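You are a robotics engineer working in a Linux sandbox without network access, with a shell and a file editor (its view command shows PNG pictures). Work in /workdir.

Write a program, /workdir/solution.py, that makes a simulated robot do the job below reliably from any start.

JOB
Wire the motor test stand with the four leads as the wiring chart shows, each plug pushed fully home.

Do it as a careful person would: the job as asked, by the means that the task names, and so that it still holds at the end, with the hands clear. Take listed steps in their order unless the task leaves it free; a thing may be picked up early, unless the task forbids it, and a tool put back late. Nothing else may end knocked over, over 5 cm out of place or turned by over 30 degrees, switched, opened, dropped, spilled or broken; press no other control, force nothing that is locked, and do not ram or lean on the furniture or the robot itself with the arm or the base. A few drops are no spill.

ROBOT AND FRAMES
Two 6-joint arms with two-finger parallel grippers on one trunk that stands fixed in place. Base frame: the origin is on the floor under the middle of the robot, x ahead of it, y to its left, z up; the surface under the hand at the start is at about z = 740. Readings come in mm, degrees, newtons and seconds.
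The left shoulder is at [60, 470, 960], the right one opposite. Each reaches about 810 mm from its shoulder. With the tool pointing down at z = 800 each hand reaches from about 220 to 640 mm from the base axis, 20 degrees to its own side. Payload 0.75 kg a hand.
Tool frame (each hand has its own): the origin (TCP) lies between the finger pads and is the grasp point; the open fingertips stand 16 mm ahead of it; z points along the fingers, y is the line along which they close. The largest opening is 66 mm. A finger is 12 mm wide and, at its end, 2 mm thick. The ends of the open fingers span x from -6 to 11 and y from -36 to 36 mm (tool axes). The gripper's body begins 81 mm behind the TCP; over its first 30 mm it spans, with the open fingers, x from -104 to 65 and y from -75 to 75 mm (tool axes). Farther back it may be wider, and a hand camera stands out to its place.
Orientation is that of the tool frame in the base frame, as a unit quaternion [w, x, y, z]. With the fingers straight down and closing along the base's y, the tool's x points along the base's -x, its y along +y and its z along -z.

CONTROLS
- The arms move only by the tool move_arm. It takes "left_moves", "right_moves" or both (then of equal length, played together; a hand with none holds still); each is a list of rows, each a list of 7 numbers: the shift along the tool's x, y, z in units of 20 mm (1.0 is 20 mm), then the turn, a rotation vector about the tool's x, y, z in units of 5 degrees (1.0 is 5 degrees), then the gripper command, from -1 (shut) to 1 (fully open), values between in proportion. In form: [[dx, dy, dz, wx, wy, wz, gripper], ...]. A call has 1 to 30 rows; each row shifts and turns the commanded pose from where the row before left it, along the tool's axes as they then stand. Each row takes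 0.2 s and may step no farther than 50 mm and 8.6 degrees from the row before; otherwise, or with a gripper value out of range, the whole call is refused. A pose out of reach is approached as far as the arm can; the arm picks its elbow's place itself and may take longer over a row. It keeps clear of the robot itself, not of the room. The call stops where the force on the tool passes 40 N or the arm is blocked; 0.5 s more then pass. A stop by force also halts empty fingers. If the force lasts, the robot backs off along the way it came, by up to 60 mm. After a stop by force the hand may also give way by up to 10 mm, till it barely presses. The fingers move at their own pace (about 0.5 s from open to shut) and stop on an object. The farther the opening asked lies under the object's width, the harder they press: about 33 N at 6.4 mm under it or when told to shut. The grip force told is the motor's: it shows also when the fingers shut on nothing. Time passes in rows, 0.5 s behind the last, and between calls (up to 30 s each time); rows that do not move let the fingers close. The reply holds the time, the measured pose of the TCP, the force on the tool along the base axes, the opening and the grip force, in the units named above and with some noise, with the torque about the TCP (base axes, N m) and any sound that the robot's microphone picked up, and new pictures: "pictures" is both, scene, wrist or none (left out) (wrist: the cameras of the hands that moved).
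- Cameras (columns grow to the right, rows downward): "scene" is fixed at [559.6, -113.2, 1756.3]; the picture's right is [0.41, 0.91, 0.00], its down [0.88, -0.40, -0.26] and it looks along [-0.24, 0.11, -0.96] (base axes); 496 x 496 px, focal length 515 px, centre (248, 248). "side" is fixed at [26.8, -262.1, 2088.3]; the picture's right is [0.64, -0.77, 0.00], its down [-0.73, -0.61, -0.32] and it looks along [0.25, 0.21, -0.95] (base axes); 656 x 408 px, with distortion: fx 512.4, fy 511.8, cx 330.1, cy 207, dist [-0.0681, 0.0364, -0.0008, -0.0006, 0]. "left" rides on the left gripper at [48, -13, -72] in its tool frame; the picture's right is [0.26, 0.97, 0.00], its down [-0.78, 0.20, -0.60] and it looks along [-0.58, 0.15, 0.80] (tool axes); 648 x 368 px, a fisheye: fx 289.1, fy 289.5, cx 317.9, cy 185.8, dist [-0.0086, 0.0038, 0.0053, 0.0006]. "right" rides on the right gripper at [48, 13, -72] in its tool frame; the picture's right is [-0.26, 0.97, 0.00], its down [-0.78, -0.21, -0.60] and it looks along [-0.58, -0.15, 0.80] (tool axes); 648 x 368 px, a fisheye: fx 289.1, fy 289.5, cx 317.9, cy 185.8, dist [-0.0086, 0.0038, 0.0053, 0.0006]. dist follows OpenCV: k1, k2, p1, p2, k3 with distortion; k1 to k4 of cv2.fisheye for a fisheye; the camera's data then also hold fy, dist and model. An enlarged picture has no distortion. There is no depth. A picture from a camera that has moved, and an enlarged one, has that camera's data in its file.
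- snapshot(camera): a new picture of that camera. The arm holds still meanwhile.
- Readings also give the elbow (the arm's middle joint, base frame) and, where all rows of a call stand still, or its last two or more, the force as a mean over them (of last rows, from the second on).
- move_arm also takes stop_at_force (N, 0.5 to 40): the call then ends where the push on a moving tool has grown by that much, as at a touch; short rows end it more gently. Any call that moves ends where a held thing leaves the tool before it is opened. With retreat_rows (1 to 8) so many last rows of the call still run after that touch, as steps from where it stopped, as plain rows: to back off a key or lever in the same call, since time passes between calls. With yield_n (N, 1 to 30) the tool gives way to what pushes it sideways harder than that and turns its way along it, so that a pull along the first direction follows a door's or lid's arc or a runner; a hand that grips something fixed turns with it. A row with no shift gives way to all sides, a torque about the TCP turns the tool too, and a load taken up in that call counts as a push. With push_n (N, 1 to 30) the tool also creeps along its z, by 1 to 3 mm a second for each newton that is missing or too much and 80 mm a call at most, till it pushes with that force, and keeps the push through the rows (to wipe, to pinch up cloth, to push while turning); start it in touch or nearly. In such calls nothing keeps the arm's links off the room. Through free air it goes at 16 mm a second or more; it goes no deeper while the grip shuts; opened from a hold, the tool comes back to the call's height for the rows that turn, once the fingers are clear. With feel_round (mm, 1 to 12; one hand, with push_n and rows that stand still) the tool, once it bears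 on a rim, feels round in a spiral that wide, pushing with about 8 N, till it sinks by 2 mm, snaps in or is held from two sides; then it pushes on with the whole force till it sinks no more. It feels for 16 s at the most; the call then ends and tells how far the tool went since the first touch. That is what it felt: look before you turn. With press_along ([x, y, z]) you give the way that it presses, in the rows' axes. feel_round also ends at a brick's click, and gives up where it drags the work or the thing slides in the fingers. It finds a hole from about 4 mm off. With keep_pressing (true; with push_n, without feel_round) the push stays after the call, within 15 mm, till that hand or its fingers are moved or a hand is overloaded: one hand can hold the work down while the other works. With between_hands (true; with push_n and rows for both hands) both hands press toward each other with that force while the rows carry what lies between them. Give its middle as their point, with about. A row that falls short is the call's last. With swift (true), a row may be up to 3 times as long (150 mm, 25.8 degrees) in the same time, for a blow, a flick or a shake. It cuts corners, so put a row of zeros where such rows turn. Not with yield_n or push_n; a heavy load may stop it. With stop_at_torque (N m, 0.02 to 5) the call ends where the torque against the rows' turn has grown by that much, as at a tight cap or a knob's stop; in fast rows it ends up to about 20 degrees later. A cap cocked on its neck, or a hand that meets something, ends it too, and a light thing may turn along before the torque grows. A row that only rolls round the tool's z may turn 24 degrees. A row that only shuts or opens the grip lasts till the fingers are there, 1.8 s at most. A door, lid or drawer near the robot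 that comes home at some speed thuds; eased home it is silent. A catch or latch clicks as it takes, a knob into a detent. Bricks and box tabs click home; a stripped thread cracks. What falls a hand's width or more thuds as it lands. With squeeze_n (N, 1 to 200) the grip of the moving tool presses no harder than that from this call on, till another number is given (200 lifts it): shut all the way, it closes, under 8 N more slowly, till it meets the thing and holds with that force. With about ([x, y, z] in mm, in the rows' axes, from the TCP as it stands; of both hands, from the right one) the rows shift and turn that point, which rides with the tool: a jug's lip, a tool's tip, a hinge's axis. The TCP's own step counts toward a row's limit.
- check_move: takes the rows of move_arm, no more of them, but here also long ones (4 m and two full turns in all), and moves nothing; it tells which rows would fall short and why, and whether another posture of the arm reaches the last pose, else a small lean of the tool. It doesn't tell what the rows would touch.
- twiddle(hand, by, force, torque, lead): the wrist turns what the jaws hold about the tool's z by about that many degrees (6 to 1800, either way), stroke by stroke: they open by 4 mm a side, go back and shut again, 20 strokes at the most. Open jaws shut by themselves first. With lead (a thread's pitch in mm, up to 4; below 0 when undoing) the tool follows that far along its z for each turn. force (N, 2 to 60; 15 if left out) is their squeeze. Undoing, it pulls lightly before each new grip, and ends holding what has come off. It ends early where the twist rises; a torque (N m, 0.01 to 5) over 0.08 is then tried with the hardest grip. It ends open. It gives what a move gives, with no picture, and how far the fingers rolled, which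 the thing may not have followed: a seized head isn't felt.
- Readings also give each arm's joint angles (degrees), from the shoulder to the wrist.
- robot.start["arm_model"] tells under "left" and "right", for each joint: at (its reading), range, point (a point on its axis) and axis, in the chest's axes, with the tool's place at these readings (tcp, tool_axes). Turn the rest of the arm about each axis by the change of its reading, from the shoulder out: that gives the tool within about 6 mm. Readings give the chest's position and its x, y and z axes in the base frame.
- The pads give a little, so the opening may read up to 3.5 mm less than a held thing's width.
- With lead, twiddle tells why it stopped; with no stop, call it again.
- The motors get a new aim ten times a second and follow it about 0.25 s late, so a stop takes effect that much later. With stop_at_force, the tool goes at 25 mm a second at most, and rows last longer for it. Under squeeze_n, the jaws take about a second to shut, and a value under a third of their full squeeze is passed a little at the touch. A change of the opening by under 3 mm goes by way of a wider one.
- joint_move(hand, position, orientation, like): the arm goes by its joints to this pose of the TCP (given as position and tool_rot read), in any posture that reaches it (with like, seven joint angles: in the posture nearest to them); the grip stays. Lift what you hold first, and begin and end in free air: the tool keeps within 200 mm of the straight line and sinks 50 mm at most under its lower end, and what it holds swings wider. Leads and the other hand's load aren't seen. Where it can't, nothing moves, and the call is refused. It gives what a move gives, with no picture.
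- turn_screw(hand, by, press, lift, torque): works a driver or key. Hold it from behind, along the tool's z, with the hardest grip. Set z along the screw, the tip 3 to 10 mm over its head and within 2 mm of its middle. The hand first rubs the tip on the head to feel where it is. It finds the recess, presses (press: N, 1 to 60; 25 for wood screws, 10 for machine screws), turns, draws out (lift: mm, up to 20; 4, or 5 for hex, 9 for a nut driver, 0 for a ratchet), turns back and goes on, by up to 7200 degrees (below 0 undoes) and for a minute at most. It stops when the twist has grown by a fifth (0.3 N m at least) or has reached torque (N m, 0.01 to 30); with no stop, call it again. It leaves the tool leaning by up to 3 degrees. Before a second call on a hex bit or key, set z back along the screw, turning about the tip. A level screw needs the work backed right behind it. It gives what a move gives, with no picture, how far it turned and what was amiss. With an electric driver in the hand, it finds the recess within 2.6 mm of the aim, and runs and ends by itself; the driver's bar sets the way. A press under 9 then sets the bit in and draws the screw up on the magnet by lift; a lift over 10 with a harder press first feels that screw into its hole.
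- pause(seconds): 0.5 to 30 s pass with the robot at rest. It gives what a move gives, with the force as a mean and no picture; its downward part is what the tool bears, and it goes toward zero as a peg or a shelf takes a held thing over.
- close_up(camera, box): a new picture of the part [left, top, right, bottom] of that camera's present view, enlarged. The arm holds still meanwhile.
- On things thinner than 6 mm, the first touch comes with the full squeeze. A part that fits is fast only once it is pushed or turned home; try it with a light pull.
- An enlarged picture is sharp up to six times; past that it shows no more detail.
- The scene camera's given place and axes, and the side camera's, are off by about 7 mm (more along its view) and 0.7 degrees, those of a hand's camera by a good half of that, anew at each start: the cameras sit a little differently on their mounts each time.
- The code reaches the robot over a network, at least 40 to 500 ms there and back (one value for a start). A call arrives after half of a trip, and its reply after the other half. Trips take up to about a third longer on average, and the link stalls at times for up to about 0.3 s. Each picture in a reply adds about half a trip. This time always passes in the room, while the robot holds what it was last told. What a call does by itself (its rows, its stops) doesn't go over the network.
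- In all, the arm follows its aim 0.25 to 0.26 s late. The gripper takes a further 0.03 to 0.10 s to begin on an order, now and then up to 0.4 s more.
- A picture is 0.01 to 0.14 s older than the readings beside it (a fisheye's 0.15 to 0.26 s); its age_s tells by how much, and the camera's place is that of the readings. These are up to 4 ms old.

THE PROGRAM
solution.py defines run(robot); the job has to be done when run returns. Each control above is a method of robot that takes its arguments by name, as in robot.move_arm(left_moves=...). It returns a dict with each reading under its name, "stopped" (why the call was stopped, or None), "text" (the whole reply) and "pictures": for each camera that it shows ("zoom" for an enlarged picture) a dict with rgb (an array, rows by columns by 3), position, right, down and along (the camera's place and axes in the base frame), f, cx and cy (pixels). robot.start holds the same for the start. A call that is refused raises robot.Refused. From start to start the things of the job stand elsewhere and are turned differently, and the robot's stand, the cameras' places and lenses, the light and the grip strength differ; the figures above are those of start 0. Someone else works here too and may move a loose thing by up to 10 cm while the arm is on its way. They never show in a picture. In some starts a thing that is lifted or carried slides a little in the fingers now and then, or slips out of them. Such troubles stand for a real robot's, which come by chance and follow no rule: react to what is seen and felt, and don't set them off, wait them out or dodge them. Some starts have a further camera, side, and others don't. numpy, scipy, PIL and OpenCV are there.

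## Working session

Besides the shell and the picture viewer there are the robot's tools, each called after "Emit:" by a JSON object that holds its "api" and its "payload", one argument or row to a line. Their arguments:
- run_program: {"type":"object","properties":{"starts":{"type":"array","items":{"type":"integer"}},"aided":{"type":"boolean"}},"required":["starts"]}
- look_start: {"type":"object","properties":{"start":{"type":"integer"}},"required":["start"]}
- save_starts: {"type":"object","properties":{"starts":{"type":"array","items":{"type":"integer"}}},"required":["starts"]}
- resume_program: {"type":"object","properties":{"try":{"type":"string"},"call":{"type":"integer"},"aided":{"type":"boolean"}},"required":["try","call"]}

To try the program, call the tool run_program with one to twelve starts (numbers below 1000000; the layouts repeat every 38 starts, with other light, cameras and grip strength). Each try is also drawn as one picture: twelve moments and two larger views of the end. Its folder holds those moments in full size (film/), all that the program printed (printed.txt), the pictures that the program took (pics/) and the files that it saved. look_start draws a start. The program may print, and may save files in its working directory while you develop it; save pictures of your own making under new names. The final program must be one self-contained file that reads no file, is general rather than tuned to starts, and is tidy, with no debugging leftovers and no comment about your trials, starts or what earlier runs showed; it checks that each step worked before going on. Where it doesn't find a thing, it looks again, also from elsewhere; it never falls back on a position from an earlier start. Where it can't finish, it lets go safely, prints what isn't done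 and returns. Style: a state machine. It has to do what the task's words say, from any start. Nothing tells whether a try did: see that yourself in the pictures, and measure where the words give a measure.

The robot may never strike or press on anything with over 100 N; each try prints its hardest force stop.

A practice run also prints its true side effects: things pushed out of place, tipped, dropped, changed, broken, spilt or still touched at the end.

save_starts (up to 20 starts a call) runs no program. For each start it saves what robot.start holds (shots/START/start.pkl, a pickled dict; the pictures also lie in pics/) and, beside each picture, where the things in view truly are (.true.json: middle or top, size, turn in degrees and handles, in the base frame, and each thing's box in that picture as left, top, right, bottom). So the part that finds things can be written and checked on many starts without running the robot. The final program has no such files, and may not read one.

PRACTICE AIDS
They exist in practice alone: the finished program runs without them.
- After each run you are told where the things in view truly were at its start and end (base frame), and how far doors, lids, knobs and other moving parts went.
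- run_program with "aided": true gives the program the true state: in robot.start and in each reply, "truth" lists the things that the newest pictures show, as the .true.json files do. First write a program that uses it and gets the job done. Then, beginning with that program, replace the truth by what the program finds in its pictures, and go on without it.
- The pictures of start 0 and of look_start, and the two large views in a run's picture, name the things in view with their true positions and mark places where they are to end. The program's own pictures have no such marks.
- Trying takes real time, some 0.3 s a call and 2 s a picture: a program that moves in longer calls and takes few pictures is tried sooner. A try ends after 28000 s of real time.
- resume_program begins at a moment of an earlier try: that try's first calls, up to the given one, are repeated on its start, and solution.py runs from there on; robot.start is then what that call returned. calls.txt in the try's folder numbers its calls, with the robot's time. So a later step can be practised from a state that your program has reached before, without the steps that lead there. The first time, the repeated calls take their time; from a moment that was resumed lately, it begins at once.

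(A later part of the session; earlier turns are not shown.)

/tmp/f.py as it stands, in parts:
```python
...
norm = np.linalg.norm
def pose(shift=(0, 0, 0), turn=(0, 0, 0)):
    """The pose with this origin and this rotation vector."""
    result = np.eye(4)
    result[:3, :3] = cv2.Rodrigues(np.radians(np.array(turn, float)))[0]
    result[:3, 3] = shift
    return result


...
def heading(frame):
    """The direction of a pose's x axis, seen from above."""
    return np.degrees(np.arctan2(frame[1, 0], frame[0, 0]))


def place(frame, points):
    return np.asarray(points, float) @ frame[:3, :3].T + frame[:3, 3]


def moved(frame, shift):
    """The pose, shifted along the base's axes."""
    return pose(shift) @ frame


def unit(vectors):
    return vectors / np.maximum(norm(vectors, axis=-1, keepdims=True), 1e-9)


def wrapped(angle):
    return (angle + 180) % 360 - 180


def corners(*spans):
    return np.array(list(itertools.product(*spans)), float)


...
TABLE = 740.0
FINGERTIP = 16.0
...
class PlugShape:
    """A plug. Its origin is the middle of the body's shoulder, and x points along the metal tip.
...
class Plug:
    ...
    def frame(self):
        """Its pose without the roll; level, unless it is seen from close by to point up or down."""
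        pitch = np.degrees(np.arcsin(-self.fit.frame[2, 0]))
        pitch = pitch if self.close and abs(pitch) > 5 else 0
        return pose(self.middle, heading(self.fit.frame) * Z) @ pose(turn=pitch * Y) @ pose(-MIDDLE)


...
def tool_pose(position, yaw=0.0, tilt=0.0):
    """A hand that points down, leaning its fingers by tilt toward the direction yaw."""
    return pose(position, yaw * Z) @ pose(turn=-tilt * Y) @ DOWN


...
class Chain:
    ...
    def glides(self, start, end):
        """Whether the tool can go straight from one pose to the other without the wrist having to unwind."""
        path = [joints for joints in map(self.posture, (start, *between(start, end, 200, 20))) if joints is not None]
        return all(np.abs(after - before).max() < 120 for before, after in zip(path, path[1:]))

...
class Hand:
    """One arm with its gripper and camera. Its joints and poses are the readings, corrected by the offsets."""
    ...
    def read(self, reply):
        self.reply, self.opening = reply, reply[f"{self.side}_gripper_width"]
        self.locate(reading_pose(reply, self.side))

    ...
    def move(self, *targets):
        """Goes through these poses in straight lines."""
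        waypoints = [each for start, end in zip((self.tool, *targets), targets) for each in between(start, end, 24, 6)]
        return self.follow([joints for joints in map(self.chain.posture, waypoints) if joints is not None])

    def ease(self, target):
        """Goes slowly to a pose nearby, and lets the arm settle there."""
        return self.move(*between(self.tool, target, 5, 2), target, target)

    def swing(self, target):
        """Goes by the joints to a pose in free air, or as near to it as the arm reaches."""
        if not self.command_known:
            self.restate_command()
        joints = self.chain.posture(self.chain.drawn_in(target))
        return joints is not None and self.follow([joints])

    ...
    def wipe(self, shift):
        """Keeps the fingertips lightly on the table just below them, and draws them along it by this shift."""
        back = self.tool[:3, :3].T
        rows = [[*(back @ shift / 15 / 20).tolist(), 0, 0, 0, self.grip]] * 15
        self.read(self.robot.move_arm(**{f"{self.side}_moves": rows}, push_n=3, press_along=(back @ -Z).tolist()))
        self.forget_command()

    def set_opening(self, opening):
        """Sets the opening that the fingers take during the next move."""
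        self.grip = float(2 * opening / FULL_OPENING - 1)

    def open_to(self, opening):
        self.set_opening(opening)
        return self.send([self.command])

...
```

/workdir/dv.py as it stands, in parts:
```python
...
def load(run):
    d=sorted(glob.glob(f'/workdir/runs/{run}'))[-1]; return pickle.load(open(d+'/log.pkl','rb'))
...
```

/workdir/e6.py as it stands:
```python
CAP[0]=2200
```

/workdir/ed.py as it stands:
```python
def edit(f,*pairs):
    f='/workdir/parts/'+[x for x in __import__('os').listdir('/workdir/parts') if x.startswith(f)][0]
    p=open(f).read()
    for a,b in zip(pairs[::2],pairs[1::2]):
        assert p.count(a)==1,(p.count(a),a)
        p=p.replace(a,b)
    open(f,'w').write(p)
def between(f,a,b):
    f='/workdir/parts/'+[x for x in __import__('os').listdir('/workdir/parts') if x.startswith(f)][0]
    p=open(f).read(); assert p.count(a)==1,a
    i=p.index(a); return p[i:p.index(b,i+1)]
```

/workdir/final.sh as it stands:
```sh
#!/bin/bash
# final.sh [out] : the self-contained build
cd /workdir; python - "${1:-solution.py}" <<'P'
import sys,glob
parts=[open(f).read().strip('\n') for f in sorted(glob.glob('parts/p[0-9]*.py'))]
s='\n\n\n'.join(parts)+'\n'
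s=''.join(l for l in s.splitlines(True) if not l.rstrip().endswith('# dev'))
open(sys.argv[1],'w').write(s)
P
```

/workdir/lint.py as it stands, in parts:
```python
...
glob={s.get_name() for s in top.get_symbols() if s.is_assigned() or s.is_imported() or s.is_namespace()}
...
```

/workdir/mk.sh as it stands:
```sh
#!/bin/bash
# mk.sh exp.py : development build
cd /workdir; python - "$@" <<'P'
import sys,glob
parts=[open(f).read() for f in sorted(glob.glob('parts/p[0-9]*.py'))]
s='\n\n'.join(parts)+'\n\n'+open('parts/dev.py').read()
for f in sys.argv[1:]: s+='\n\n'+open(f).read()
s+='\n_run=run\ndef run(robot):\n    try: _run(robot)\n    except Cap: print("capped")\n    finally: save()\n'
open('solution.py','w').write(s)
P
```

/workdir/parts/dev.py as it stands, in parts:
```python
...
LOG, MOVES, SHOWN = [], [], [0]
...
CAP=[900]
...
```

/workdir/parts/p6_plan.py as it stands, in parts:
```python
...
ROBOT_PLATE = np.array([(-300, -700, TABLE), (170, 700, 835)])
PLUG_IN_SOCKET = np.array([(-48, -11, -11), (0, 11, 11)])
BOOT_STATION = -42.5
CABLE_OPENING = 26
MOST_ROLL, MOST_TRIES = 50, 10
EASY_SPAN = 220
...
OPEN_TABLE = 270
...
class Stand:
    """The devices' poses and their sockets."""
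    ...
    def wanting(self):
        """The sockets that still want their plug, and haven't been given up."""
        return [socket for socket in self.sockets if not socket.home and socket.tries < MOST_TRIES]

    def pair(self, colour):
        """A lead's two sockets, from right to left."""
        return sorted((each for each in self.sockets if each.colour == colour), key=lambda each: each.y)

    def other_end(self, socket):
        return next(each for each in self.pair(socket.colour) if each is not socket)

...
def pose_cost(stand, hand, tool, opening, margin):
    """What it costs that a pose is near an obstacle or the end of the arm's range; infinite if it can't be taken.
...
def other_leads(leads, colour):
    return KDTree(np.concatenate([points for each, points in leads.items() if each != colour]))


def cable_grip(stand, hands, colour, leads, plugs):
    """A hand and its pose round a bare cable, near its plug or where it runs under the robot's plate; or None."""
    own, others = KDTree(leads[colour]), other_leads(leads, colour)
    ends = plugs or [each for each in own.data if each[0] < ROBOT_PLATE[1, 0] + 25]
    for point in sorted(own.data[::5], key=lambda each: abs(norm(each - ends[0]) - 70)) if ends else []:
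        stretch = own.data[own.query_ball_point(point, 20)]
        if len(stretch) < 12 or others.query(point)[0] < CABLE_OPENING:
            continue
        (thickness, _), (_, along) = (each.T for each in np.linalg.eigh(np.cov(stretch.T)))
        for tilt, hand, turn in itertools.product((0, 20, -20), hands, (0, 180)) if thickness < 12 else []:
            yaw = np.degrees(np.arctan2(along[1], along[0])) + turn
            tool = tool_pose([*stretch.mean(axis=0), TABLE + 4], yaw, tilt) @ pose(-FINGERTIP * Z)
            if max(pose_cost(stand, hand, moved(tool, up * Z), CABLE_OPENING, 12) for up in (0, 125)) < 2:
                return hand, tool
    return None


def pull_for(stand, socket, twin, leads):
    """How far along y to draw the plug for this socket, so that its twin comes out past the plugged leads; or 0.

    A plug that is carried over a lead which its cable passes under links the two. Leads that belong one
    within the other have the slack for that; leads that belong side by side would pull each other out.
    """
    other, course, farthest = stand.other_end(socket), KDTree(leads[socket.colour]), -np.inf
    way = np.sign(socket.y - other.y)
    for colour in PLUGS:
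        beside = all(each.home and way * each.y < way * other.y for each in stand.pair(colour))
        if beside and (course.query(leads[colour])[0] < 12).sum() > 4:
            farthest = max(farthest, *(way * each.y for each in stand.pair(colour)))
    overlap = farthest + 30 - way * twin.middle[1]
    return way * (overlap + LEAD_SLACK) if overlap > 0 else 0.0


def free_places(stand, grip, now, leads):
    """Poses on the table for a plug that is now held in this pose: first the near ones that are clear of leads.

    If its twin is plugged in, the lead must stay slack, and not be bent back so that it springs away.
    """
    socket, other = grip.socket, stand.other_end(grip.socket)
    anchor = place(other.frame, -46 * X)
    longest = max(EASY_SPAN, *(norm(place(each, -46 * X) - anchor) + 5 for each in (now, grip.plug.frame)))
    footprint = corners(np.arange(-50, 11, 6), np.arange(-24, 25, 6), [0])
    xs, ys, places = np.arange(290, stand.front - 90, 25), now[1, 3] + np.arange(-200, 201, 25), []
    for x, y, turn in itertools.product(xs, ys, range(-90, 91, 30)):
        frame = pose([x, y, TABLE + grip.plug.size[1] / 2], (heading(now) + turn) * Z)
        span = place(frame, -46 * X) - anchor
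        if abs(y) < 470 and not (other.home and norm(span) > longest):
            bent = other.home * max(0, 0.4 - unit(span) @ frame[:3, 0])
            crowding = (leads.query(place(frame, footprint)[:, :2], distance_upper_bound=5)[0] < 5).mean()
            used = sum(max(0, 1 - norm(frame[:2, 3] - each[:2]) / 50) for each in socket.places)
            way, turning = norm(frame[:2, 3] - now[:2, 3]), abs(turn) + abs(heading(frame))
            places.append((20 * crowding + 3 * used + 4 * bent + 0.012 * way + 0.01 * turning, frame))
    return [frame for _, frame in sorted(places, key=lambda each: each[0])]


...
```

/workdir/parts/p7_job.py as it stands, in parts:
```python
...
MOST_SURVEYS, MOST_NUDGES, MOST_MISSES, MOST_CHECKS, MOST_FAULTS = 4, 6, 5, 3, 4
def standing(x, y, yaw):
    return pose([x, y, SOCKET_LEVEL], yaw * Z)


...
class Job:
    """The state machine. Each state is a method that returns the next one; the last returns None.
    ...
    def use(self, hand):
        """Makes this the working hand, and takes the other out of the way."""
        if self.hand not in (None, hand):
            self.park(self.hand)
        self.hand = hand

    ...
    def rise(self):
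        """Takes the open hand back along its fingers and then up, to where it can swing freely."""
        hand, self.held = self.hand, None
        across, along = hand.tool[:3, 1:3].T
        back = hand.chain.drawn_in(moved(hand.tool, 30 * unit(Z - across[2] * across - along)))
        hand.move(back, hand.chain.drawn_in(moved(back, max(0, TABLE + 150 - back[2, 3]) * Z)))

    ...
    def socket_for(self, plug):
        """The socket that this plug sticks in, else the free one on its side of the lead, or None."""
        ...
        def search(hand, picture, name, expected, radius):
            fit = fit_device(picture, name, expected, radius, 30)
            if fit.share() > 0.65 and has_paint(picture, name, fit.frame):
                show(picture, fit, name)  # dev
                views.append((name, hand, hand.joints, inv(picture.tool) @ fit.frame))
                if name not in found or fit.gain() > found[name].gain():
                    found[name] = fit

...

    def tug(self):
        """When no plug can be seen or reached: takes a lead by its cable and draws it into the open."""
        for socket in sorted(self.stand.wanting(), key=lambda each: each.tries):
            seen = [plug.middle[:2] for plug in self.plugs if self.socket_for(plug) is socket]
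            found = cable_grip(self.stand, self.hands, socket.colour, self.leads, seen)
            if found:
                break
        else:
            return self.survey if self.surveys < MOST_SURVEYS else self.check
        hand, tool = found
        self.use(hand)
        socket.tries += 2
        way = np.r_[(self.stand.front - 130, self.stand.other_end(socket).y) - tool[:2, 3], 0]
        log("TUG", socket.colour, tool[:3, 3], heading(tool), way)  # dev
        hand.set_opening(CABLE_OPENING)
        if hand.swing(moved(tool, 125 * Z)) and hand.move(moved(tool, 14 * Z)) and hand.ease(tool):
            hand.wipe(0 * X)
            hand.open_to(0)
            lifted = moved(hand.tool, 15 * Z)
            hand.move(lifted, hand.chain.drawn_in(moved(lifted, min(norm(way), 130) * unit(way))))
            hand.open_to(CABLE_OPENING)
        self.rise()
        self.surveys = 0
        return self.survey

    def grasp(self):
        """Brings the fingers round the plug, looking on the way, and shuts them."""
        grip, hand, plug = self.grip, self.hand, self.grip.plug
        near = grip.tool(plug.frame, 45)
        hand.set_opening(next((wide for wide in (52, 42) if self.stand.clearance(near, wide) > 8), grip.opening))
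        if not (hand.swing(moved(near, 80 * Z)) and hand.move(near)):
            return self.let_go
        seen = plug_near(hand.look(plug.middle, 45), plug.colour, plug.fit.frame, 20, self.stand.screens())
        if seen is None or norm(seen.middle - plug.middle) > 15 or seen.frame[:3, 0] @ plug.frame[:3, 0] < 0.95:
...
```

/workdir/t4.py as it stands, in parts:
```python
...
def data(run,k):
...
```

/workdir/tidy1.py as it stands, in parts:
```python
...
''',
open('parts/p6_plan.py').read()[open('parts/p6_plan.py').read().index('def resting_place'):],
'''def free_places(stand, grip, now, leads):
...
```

```bash
cd /workdir; r=runs/053_start267; grep -E "TUG|PLAN|plan|STATE (check|tug|rake|let_go)|^     (orange|yellow)" $r/log.txt | cut -c1-130 | uniq | head -60; n=$(grep -n TUG $r/log.txt | head -1 | cut -d: -f1); sed -n "$n,+12p" $r/log.txt | cut -c1-200
```

```text
     orange [ 188.73 -115.4   751.59] -78 0.63
  plan orange [ 189. -115.  752.] -> motor t0f0 none
STATE check
     orange [ 189.04 -115.5   752.72] -78 0.66
  plan orange [ 189. -116.  753.] -> motor t0f0 none
STATE tug
     orange [ 186.36 -116.37  749.86] -77 0.70
  plan orange [ 186. -116.  750.] -> motor t0f0 none
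STATE tug
TUG yellow [ 237.68 -196.33  759.04] -40.14504612056377 [111.56 -65.46   0.  ]
STATE tug
TUG yellow [ 248.5  -239.75  760.  ] -24.101642951451673 [100.75 -22.04   0.  ]
STATE tug
TUG yellow [ 253.71 -244.29  760.  ] -16.281819583881195 [ 95.53 -17.5    0.  ]
STATE tug
TUG yellow [ 253.29 -241.86  760.  ] -16.916772902908644 [ 95.96 -19.93   0.  ]
STATE tug
TUG yellow [ 250.45 -244.1   760.  ] -17.323098369617583 [ 98.8  -17.69   0.  ]
STATE tug
TUG orange [249.07 -45.41 760.  ] -5.02059906039278 [100.18   3.1    0.  ]
STATE tug
TUG orange [246.79 -30.41 760.  ] -13.303738387147462 [102.45 -11.9    0.  ]
STATE tug
TUG orange [246.38 -31.24 760.  ] -16.638714267985034 [102.87 -11.07   0.  ]
STATE tug
TUG orange [244.84  -4.22 760.  ] -12.198230273847855 [104.4 -38.1   0. ]
TUG yellow [ 237.68 -196.33  759.04] -40.14504612056377 [111.56 -65.46   0.  ]
   1565.3 r at [ 239.3 -195.6  883.6] 21 err [ 1.6  0.8 -0.5] F [1.4 1.5 3.2] w 25.8 g 0.0  
   1567.2 r at [ 236.8 -198.1  773.4] 5 err [-0.9 -1.8  0.4] F [1.5 2.5 2.9] w 25.8 g 0.0  
   1569.0 r at [ 237.9 -195.9  758.4] 5 err [ 0.2  0.4 -0.6] F [-5.8 -4.6  5.8] w 25.5 g 0.1  
   1572.8 r at [ 238.1 -195.8  758.4] wipe err [ 0.4  0.5 -0.6] F [-5.7 -5.9  8.7] w 25.2 g 0.0  
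   1574.0 r at [ 238.8 -195.4  758.5] 1 err [ 1.1  0.9 -0.5] F [-6.3 -4.2  7.1] w 2.7 g 32.3  
   1576.2 r at [ 348.8 -260.   767.9] 7 err [-1.5  0.9 -5.6] F [-8.9 -2.7  3.1] w 2.7 g 33.0  
   1577.9 r at [ 348.8 -259.7  768. ] 1 err [-1.5  1.2 -5.5] F [-1.3  0.3  1.5] w 25.6 g 0.1  
   1579.9 r at [ 351.9 -266.1  889.8] 6 err [-1.  -3.  -0.2] F [-1.  -0.3 -5.7] w 25.6 g 0.0  
STATE survey
   1581.0 r at [ 350.6 -267.7  890.4] restated err [-2.3 -4.7  0.4] F [-1.5 -0.9 -2.2] w 25.6 g 0.0  
   1586.4 r at [ 336.8 -118.4 1053.9] 23 err [-2.2  1.6 -5.3] F [ -6.1 -10.8  -5.2] w 65.7 g 0.1  
   1589.9 r at [ 312.9 -121.8 1069.6] 3 err [ 3.1 -1.8  1. ] F [-9.6 -9.8 -7.5] w 65.7 g 0.1  
```

View /workdir/runs/053_start267/film.png

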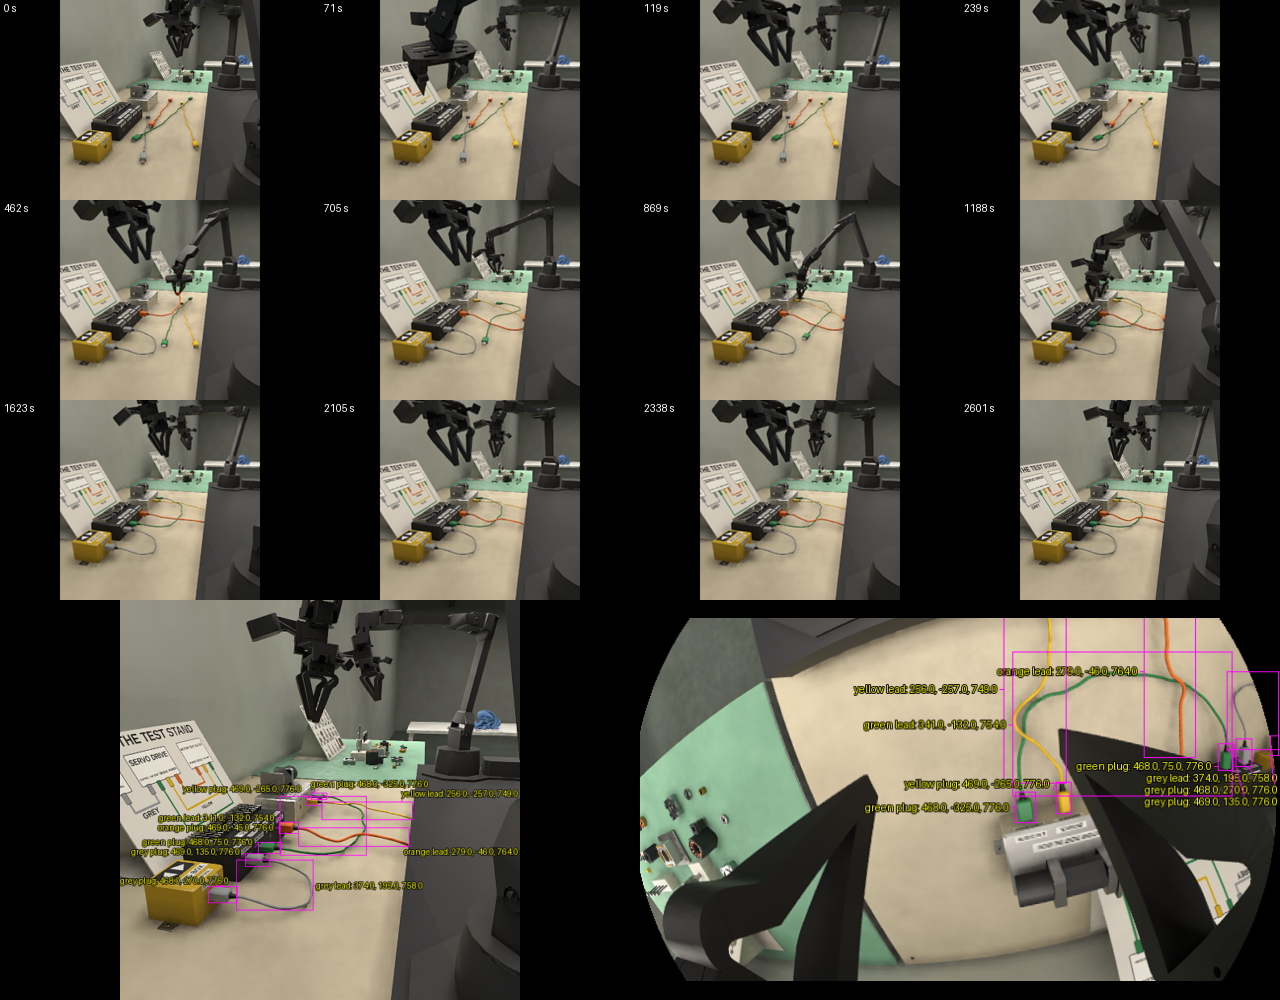

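```bash
cd /workdir; python - <<'P'
from ed import *
import re
s=open('parts/p6_plan.py').read()
a=s.index('def cable_grip('); b=s.index('def pull_for(')
s=s[:a]+'''def bare_stretches(leads, colour, near):
    """The middles of a cable's straight, free stretches and their headings toward this point; the near ones first."""
    own, others = KDTree(leads[colour]), other_leads(leads, colour)
    for point in sorted(own.data[::5], key=lambda each: abs(norm(each - near) - 70)):
        stretch = own.data[own.query_ball_point(point, 20)]
        if len(stretch) > 12 and others.query(point)[0] > CABLE_OPENING:
            spreads, axes = np.linalg.eigh(np.cov(stretch.T))
            x, y = axes[:, 1] * np.sign(axes[:, 1] @ (near - point))
            if spreads[0] < 12:
                yield stretch.mean(axis=0), np.degrees(np.arctan2(y, x))


def tug_for(stand, hands, socket, leads, near):
    """How to swing a lead about its other socket till it lies along the open table: a hand and two poses, or None."""
    anchor, x = place(stand.other_end(socket).frame, BOOT_END)[:2], OPEN_TABLE + 50
    for middle, outward in bare_stretches(leads, socket.colour, near):
        side = np.sign(middle[1] - anchor[1] + 60 * np.sign(socket.y - anchor[1]))
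        y = anchor[1] + side * np.sqrt(max(0, norm(middle - anchor) ** 2 - (x - anchor[0]) ** 2))
        turn = np.clip(wrapped(90 * side - outward), -80, 80)
        for tilt, hand, yaw in itertools.product((0, 20, -20), hands, (outward, outward + 180)):
            start = tool_pose([*middle, TABLE + 4], yaw, tilt) @ pose(-FINGERTIP * Z)
            end = tool_pose([x, y, TABLE + 24], yaw + turn, tilt) @ pose(-FINGERTIP * Z)
            costs = (pose_cost(stand, hand, each, CABLE_OPENING, 12) for each in (start, moved(start, 125 * Z), end))
            if all(cost < 2 for cost in costs) and hand.chain.glides(start, end):
                return hand, start, end
    return None


'''+s[b:]
s=s.replace('-46 * X','BOOT_END').replace('BOOT_STATION = -42.5\n','BOOT_STATION, BOOT_END = -42.5, -(PlugShape.BODY + PlugShape.BOOT) * X\n')
open('parts/p6_plan.py','w').write(s)
s=open('parts/p7_job.py').read()
a=s.index('    def tug(self):'); b=s.index('    def grasp(self):')
s=s[:a]+'''    def tug(self):
        """When no plug can be reached: takes a lead by its cable and swings it into the open."""
        for socket in sorted(self.stand.wanting(), key=lambda each: each.tries):
            ends = [plug.middle[:2] for plug in self.plugs if self.socket_for(plug) is socket]
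            ends += [point for point in self.leads[socket.colour] if point[0] < ROBOT_PLATE[1, 0] + 25]
            way = ends and tug_for(self.stand, self.hands, socket, self.leads, ends[0])
            if way:
                break
        else:
            return self.survey if self.surveys < MOST_SURVEYS else self.check
        hand, start, end = way
        self.use(hand)
        socket.tries, self.surveys = socket.tries + 2, 1
        log("TUG", socket.colour, start[:3, 3], heading(start), end[:3, 3], heading(end))  # dev
        hand.set_opening(CABLE_OPENING)
        if hand.swing(moved(start, 125 * Z)) and hand.move(moved(start, 14 * Z)) and hand.ease(start):
            hand.wipe(0 * X)
            hand.open_to(0)
            hand.move(moved(hand.tool, 20 * Z), end)
            hand.open_to(CABLE_OPENING)
        self.rise()
        return self.survey

'''+s[b:]
open('parts/p7_job.py','w').write(s)
P
./final.sh /tmp/f.py; python lint.py /tmp/f.py | grep -v "unused local"; awk 'length>120' /tmp/f.py
cat > e11.py <<'P'
CAP[0]=1830
_r0=run
def run(robot):
    robot.pause(seconds=1)
    a=robot.snapshot(camera='left'); b=robot.snapshot(camera='right')
    robot.start={**robot.start,**robot.pause(seconds=1),'pictures':{**a['pictures'],**b['pictures']}}
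    _r0(robot)
_sv=Job.survey
_first=[1]
def survey(s):
    if _first:
        _first.clear()
        for k in s.stand.sockets: k.home=(k.colour,k.device) not in (('yellow','servo drive'),('orange','motor block'))
        s.checks=1; s.surveys=1
    r=_sv(s); pickle.dump((s.leads,s.stand.devices),open(f'leads{len(LOG)}.pkl','wb')); return r
Job.survey=survey
P
./mk.sh e11.py; cat > t30.py <<'P'
from dv import *
log=lambda *a:None
start=pickle.load(open(glob.glob('shots/*/start.pkl')[0],'rb'))
class R: pass
r=R(); r.start=start
hands=[Hand(r,s) for s in ('left','right')]
st=Stand({'jog box':standing(480,272,0),'servo drive':standing(483,47,0),'motor block':standing(487,-262,0)})
def cable(pts):
    pts=np.array(pts,float); g=corners(np.arange(145,480,3),np.arange(-400,400,3))
    line=np.concatenate([np.linspace(a,b,50) for a,b in zip(pts,pts[1:])]); return g[KDTree(line).query(g)[0]<3.5]
leads={'orange':cable([(435,-45),(300,-30),(240,-30),(190,-70),(189,-115)]),'yellow':cable([(435,-265),(300,-240),(238,-196),(170,-100)]),'green':cable([(435,75),(300,0),(290,-200),(435,-325)]),'grey':np.empty((0,2))}
for c,k,near in (('orange',0,(189,-115)),('yellow',1,(175,-105))):
    t=time.time(); w=tug_for(st,hands,st.pair(c)[k],leads,np.array(near)); print(w and (w[0].side,w[1][:3,3],heading(w[1]),w[2][:3,3],heading(w[2])),time.time()-t)
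print(list(bare_stretches(leads,'grey',np.zeros(2))))
P
python t30.py
```

```text
unused globals {'run'}
unused attrs {'__init__'}
self attrs never set {'BODY', 'BOOT', 'USED', 'TOP', 'STIFFNESS', 'SOCKET_HEIGHT'}
('right', array([235.18, -34.62, 759.04]), np.float64(-143.23185556754234), array([ 320.  , -207.4 ,  779.04]), np.float64(-90.00000000000001)) 0.07832932472229004
('right', array([ 241.49, -197.64,  759.04]), np.float64(-47.65156366118759), array([320.  , -90.48, 779.04]), np.float64(-90.00000000000001)) 0.031743526458740234
[]
```

Emit:
{"api": "resume_program", "payload": {
  "try": "052_start267",
  "call": 860
}}

```text
start 267: the program ran to its end; ended at 1831 s after 395 calls; force stops 0; side effects: none; picture: runs/054_start267/film.png
truly, at the start (base frame, mm): orange lead middle [406.0, -189.0, 745.0]; orange plug middle [404.0, 14.0, 750.0], turned 0.0 degrees; orange plug middle [404.0, -392.0, 750.0], turned 180.0 degrees; grey lead middle [406.0, 85.0, 744.0]; grey plug middle [355.0, 260.0, 748.0], turned 15.0 degrees; grey plug middle [455.0, -91.0, 748.0], turned -164.0 degrees; yellow lead middle [265.0, -106.0, 743.0]; yellow plug middle [201.0, 139.0, 748.0], turned 14.0 degrees; yellow plug middle [327.0, -351.0, 748.0], turned -166.0 degrees; green lead middle [345.0, -160.0, 743.0]; green plug middle [427.0, 140.0, 747.0], turned -21.0 degrees; green plug middle [284.0, -466.0, 747.0], turned 170.0 degrees
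truly, at the end (base frame, mm): orange lead middle [366.0, -137.0, 762.0]; orange plug middle [468.0, -45.0, 776.0], turned -91.0 degrees; orange plug middle [469.0, -205.0, 776.0], turned -90.0 degrees; grey lead middle [374.0, 195.0, 758.0]; grey plug middle [468.0, 270.0, 776.0], turned -90.0 degrees; grey plug middle [469.0, 135.0, 776.0], turned -90.0 degrees; yellow lead middle [258.0, -156.0, 751.0]; yellow plug middle [116.0, -54.0, 632.0], turned 42.0 degrees; yellow plug middle [469.0, -265.0, 776.0], turned -90.0 degrees; green lead middle [341.0, -134.0, 754.0]; green plug middle [468.0, 75.0, 776.0], turned -90.0 degrees; green plug middle [468.0, -325.0, 776.0], turned -90.0 degrees
capped
```

```bash
cd /workdir; r=runs/054_start267; grep -E "TUG|PLAN|plan|STATE (check|tug|rake|let_go)|^     (orange|yellow)|inspect" $r/log.txt | cut -c1-150 | uniq | head -60; grep -A7 TUG $r/log.txt | grep -E "TUG|w [0-9]\.| w 25" | cut -c1-110 | awk '/TUG/||/g 3/' 
```

```text
STATE tug
     orange [ 186.78 -116.15  750.2 ] -77 0.71
  plan orange [ 187. -116.  750.] -> motor t0f0 none
STATE tug
TUG yellow [ 235.48 -193.64  759.04] -42.210083942353876 [320.   -81.76 779.04] -90.00000000000001
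STATE tug
TUG orange [250.22  30.14 759.04] 168.7301192013747 [320.   121.85 779.04] 89.99999999999999
STATE tug
TUG orange [258.3  113.12 759.04] 165.4350726900404 [320.   164.14 779.04] 89.99999999999999
     orange [268.69 236.23 746.65] 133 0.97
  PLAN orange [269. 236. 747.] -> motor t4f0 left SHIFT st -17 op 35 dep 6.8 roll 10 tilt 0 yaw 0 hind 0.0 cost 7.5 post -2.0 
  PLAN orange [269. 234. 748.] -> motor t4f0 left SHIFT st -17 op 35 dep 6.8 roll 10 tilt 0 yaw 0 hind 0.0 cost 7.5 post -3.0 close
  PLAN orange [229. 211. 747.] -> motor t5f0 left SHIFT st -17 op 35 dep 3.9 roll -10 tilt 35 yaw 0 hind 0.0 cost 9.6 post -3.0 close
     orange [199.2  -58.19 750.12] -97 0.99
  PLAN orange [199. -58. 750.] -> motor t6f0 right RAKE-17 st -70 op 8 dep 2.5 roll 0.0 tilt -28 yaw 97.27289135453191 hind 0.0 cost 6.5 post -2.0 
  PLAN orange [199. -56. 750.] -> motor t6f0 right RAKE-13 st -48 op 8 dep 2.5 roll 0.0 tilt -28 yaw 97.12765063719307 hind 0.0 cost 6.7 post -3.0 clo
STATE rake
  PLAN orange [201. -56. 750.] -> motor t7f0 right RAKE-22 st -100 op 8 dep 2.5 roll 0.0 tilt -36 yaw 96.04521195155988 hind 0.0 cost 8.3 post -3.0 cl
STATE rake
  PLAN orange [207. -53. 750.] -> motor t8f0 right RAKE-22 st -100 op 8 dep 2.5 roll 0.0 tilt -28 yaw 94.1756769868049 hind 0.0 cost 8.0 post -3.0 clo
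STATE rake
  PLAN orange [216. -47. 750.] -> motor t9f0 right direct st -17 op 35 dep 0.5 roll -21 tilt 15 yaw 0 hind 0.0 cost 5.8 post -2.8 close
  [99] inspect orange -0.15 0.87: share 0.86 n 227 [ 488.  -201.1  776.3] hd 0.7 [-0.6  0.3]
  [99] inspect orange -0.15 0.87: share 0.78 n 432 [ 488.  -261.2  776.7] hd 0.4 [-0.5  0.8]
TUG yellow [ 235.48 -193.64  759.04] -42.210083942353876 [320.   -81.76 779.04] -90.00000000000001
   1366.8 r at [ 235.4 -193.7  758.3] 1 err [-0.1 -0.  -0.7] F [-4.7 -3.3  7.2] w 2.7 g 32.5  
   1370.0 r at [318.  -86.8 771.4] 12 err [-2.  -5.1 -7.6] F [-4.9 -8.5  3.5] w 2.8 g 33.2  
TUG orange [250.22  30.14 759.04] 168.7301192013747 [320.   121.85 779.04] 89.99999999999999
   1452.7 l at [251.3  31.2 751.4] 1 err [ 1.1  1.1 -7.6] F [-3.6  8.6  8.1] w 5.0 g 32.8  
   1456.5 l at [282.   98.1 767.7] 15 err [-38.  -23.8 -11.3] F [ -7.8 -20.7  -6.9] w 5.6 g 32.9  
TUG orange [258.3  113.12 759.04] 165.4350726900404 [320.   164.14 779.04] 89.99999999999999
   1507.4 l at [258.3 112.7 752.4] 1 err [-0.  -0.4 -6.6] F [-3.2  6.5  7.2] w 5.0 g 33.0  
   1511.1 l at [318.3 160.3 772.4] 14 err [-1.7 -3.9 -6.6] F [  6.2 -11.   -6.4] w 5.0 g 32.8  
```

View /workdir/runs/054_start267/film.png

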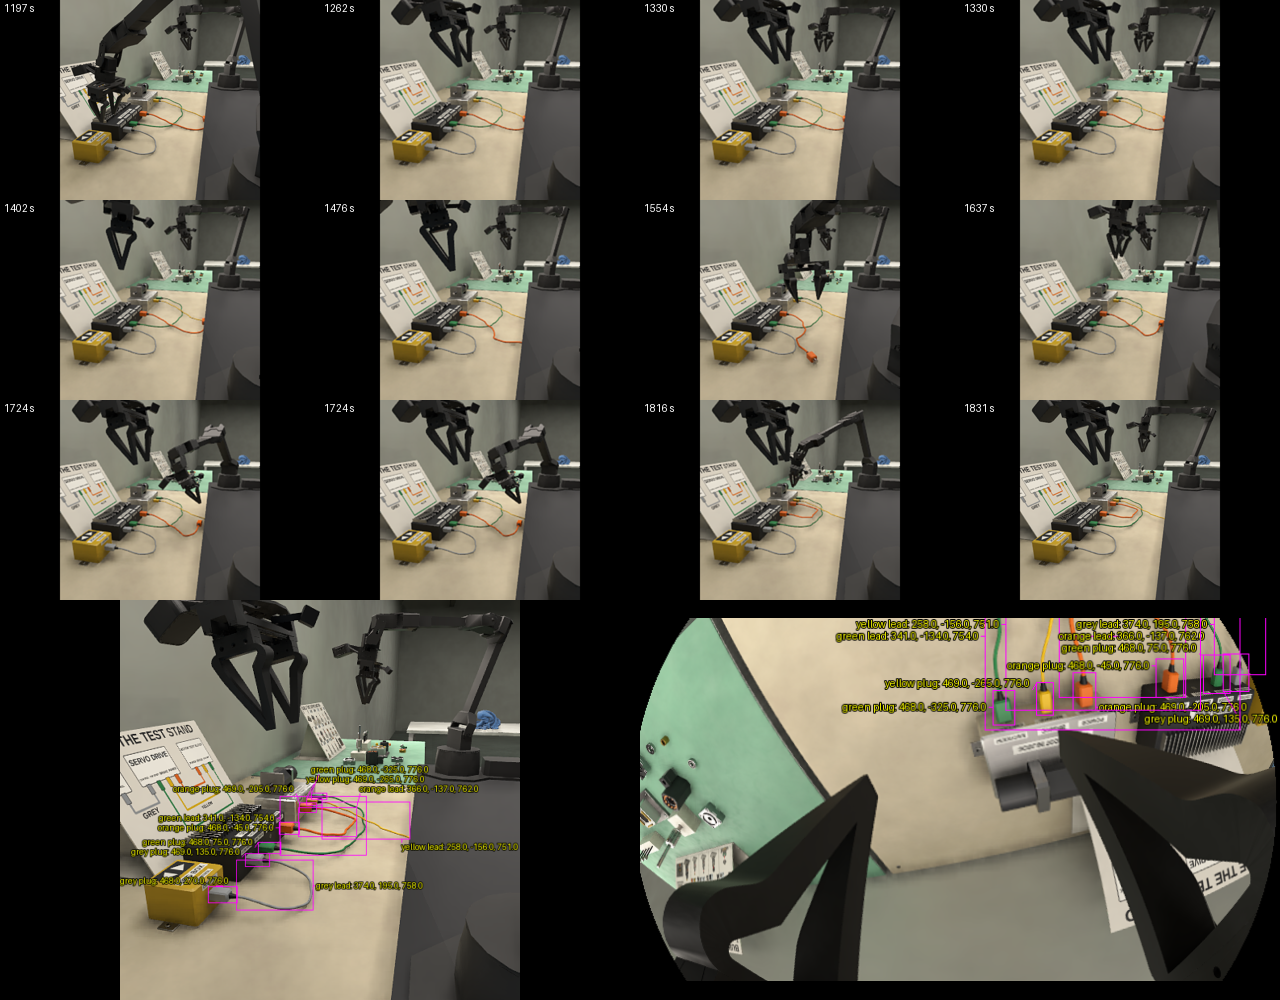

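```bash
cd /workdir; r=runs/054_start267; grep -A9 "LAY at" $r/log.txt | cut -c1-140; python - <<'P'
import cv2,glob,numpy as np,re
t=open('runs/054_start267/log.txt').read()
ks=[int(re.search(r'\[(\d+)\] orange',x)[1]) for x in t.split('LAY at')[1:]]
print(ks)
def g(k): return cv2.resize(cv2.imread(glob.glob(f'runs/054_start267/o/{k:03d}_*')[0]),(320,320),interpolation=cv2.INTER_AREA)
cv2.imwrite('v/a.png',np.hstack([g(k) for k in (ks[0]-3,ks[0],ks[1]-1,ks[1])]))
P
```

```text
LAY at [290.   175.95 750.5 ] 72.47001086071768
   1580.6 l at [287.4 158.4 774.4] 14 err [ 2.7 -0.9  2.6] F [ 1.1 -0.7  2.2] w 19.9 g 32.5  
   1582.4 l at [285.3 158.9 759.8] 5 err [ 0.6 -0.3  0.1] F [ 1.7 -2.   2.7] w 19.9 g 32.9  
   1583.7 l at [284.9 159.3 758.9] 1 err [ 0.2  0.1 -0.8] F [ 1.6 -1.1  1.8] w 34.9 g 0.6  
   1586.0 l at [282.3 159.  890.7] 7 err [-2.5 -0.3  0.7] F [-0.4  1.2 -6.2] w 34.9 g 0.0  
STATE approach
   1590.6 l at [298.5 143.1 945.1] 19 err [ 0.   2.2 -2.4] F [-7.2  9.  -2.3] w 65.9 g 0.2  
  [68] orange 0.57: share 0.87 n 100 [215.3 221.4 748.4] hd 141.3 [-0.7 -0.4]
   1594.2 l at [242.1 188.9 947.3] 3 err [ 0.9 -2.5  2. ] F [ 5.5 -8.5  1.3] w 65.9 g 0.0  
  [69] orange 0.98: share 0.86 n 167 [215.2 222.  747.5] hd 141.3 [-0.6 -0.5]
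--
LAY at [315.    14.11 750.5 ] -128.9720256739843
   1622.0 l at [328.9  35.6 774.4] 19 err [-3.1  0.4  2.2] F [-5.2  4.2  3.6] w 20.0 g 33.0  
   1623.8 l at [331.6  34.5 760.9] 5 err [-0.5 -0.6  0.7] F [-6.4  7.5  3.3] w 20.0 g 33.1  
   1625.1 l at [332.   34.3 760.9] 1 err [-0.1 -0.9  0.7] F [-7.   7.   3.6] w 35.1 g 0.5  
   1627.3 l at [337.9  41.9 890.2] 7 err [0.4 0.5 0.2] F [-0.8  0.9 -5.6] w 35.0 g 0.1  
STATE approach
   1630.7 l at [317.   36.2 946.8] 13 err [-2.8 -0.9 -1.7] F [ 0.4  1.8 -5.5] w 65.9 g 0.0  
  [72] orange -0.09: share 0.04 n 174 [317.5   4.8 718.1] hd -124.2 [ 5.7 18.6]
STATE survey
   1635.3 l at [ 341.4  120.9 1063.3] 9 err [2.5 0.9 4.1] F [  7.7 -10.3   4.1] w 65.9 g 0.0  
[68, 72]
```

```bash
cd /workdir; python - <<'P'
from ed import *
edit('p6', '''            bent = other.home * max(0, 0.4 - unit(span) @ frame[:3, 0])
''', '''            bent = other.home * (max(0, 0.4 - unit(span) @ frame[:3, 0]) + max(0, 1 - norm(span) / EASY_SPAN))
''', 'MOST_ROLL, MOST_TRIES = 50, 10', 'MOST_ROLL, MOST_TRIES = 50, 14')
P
cp -r parts parts_old12; ./mk.sh e6.py; python -c "import solution"; rm -f align.pkl seat.pkl
```

```text
(no output)
```

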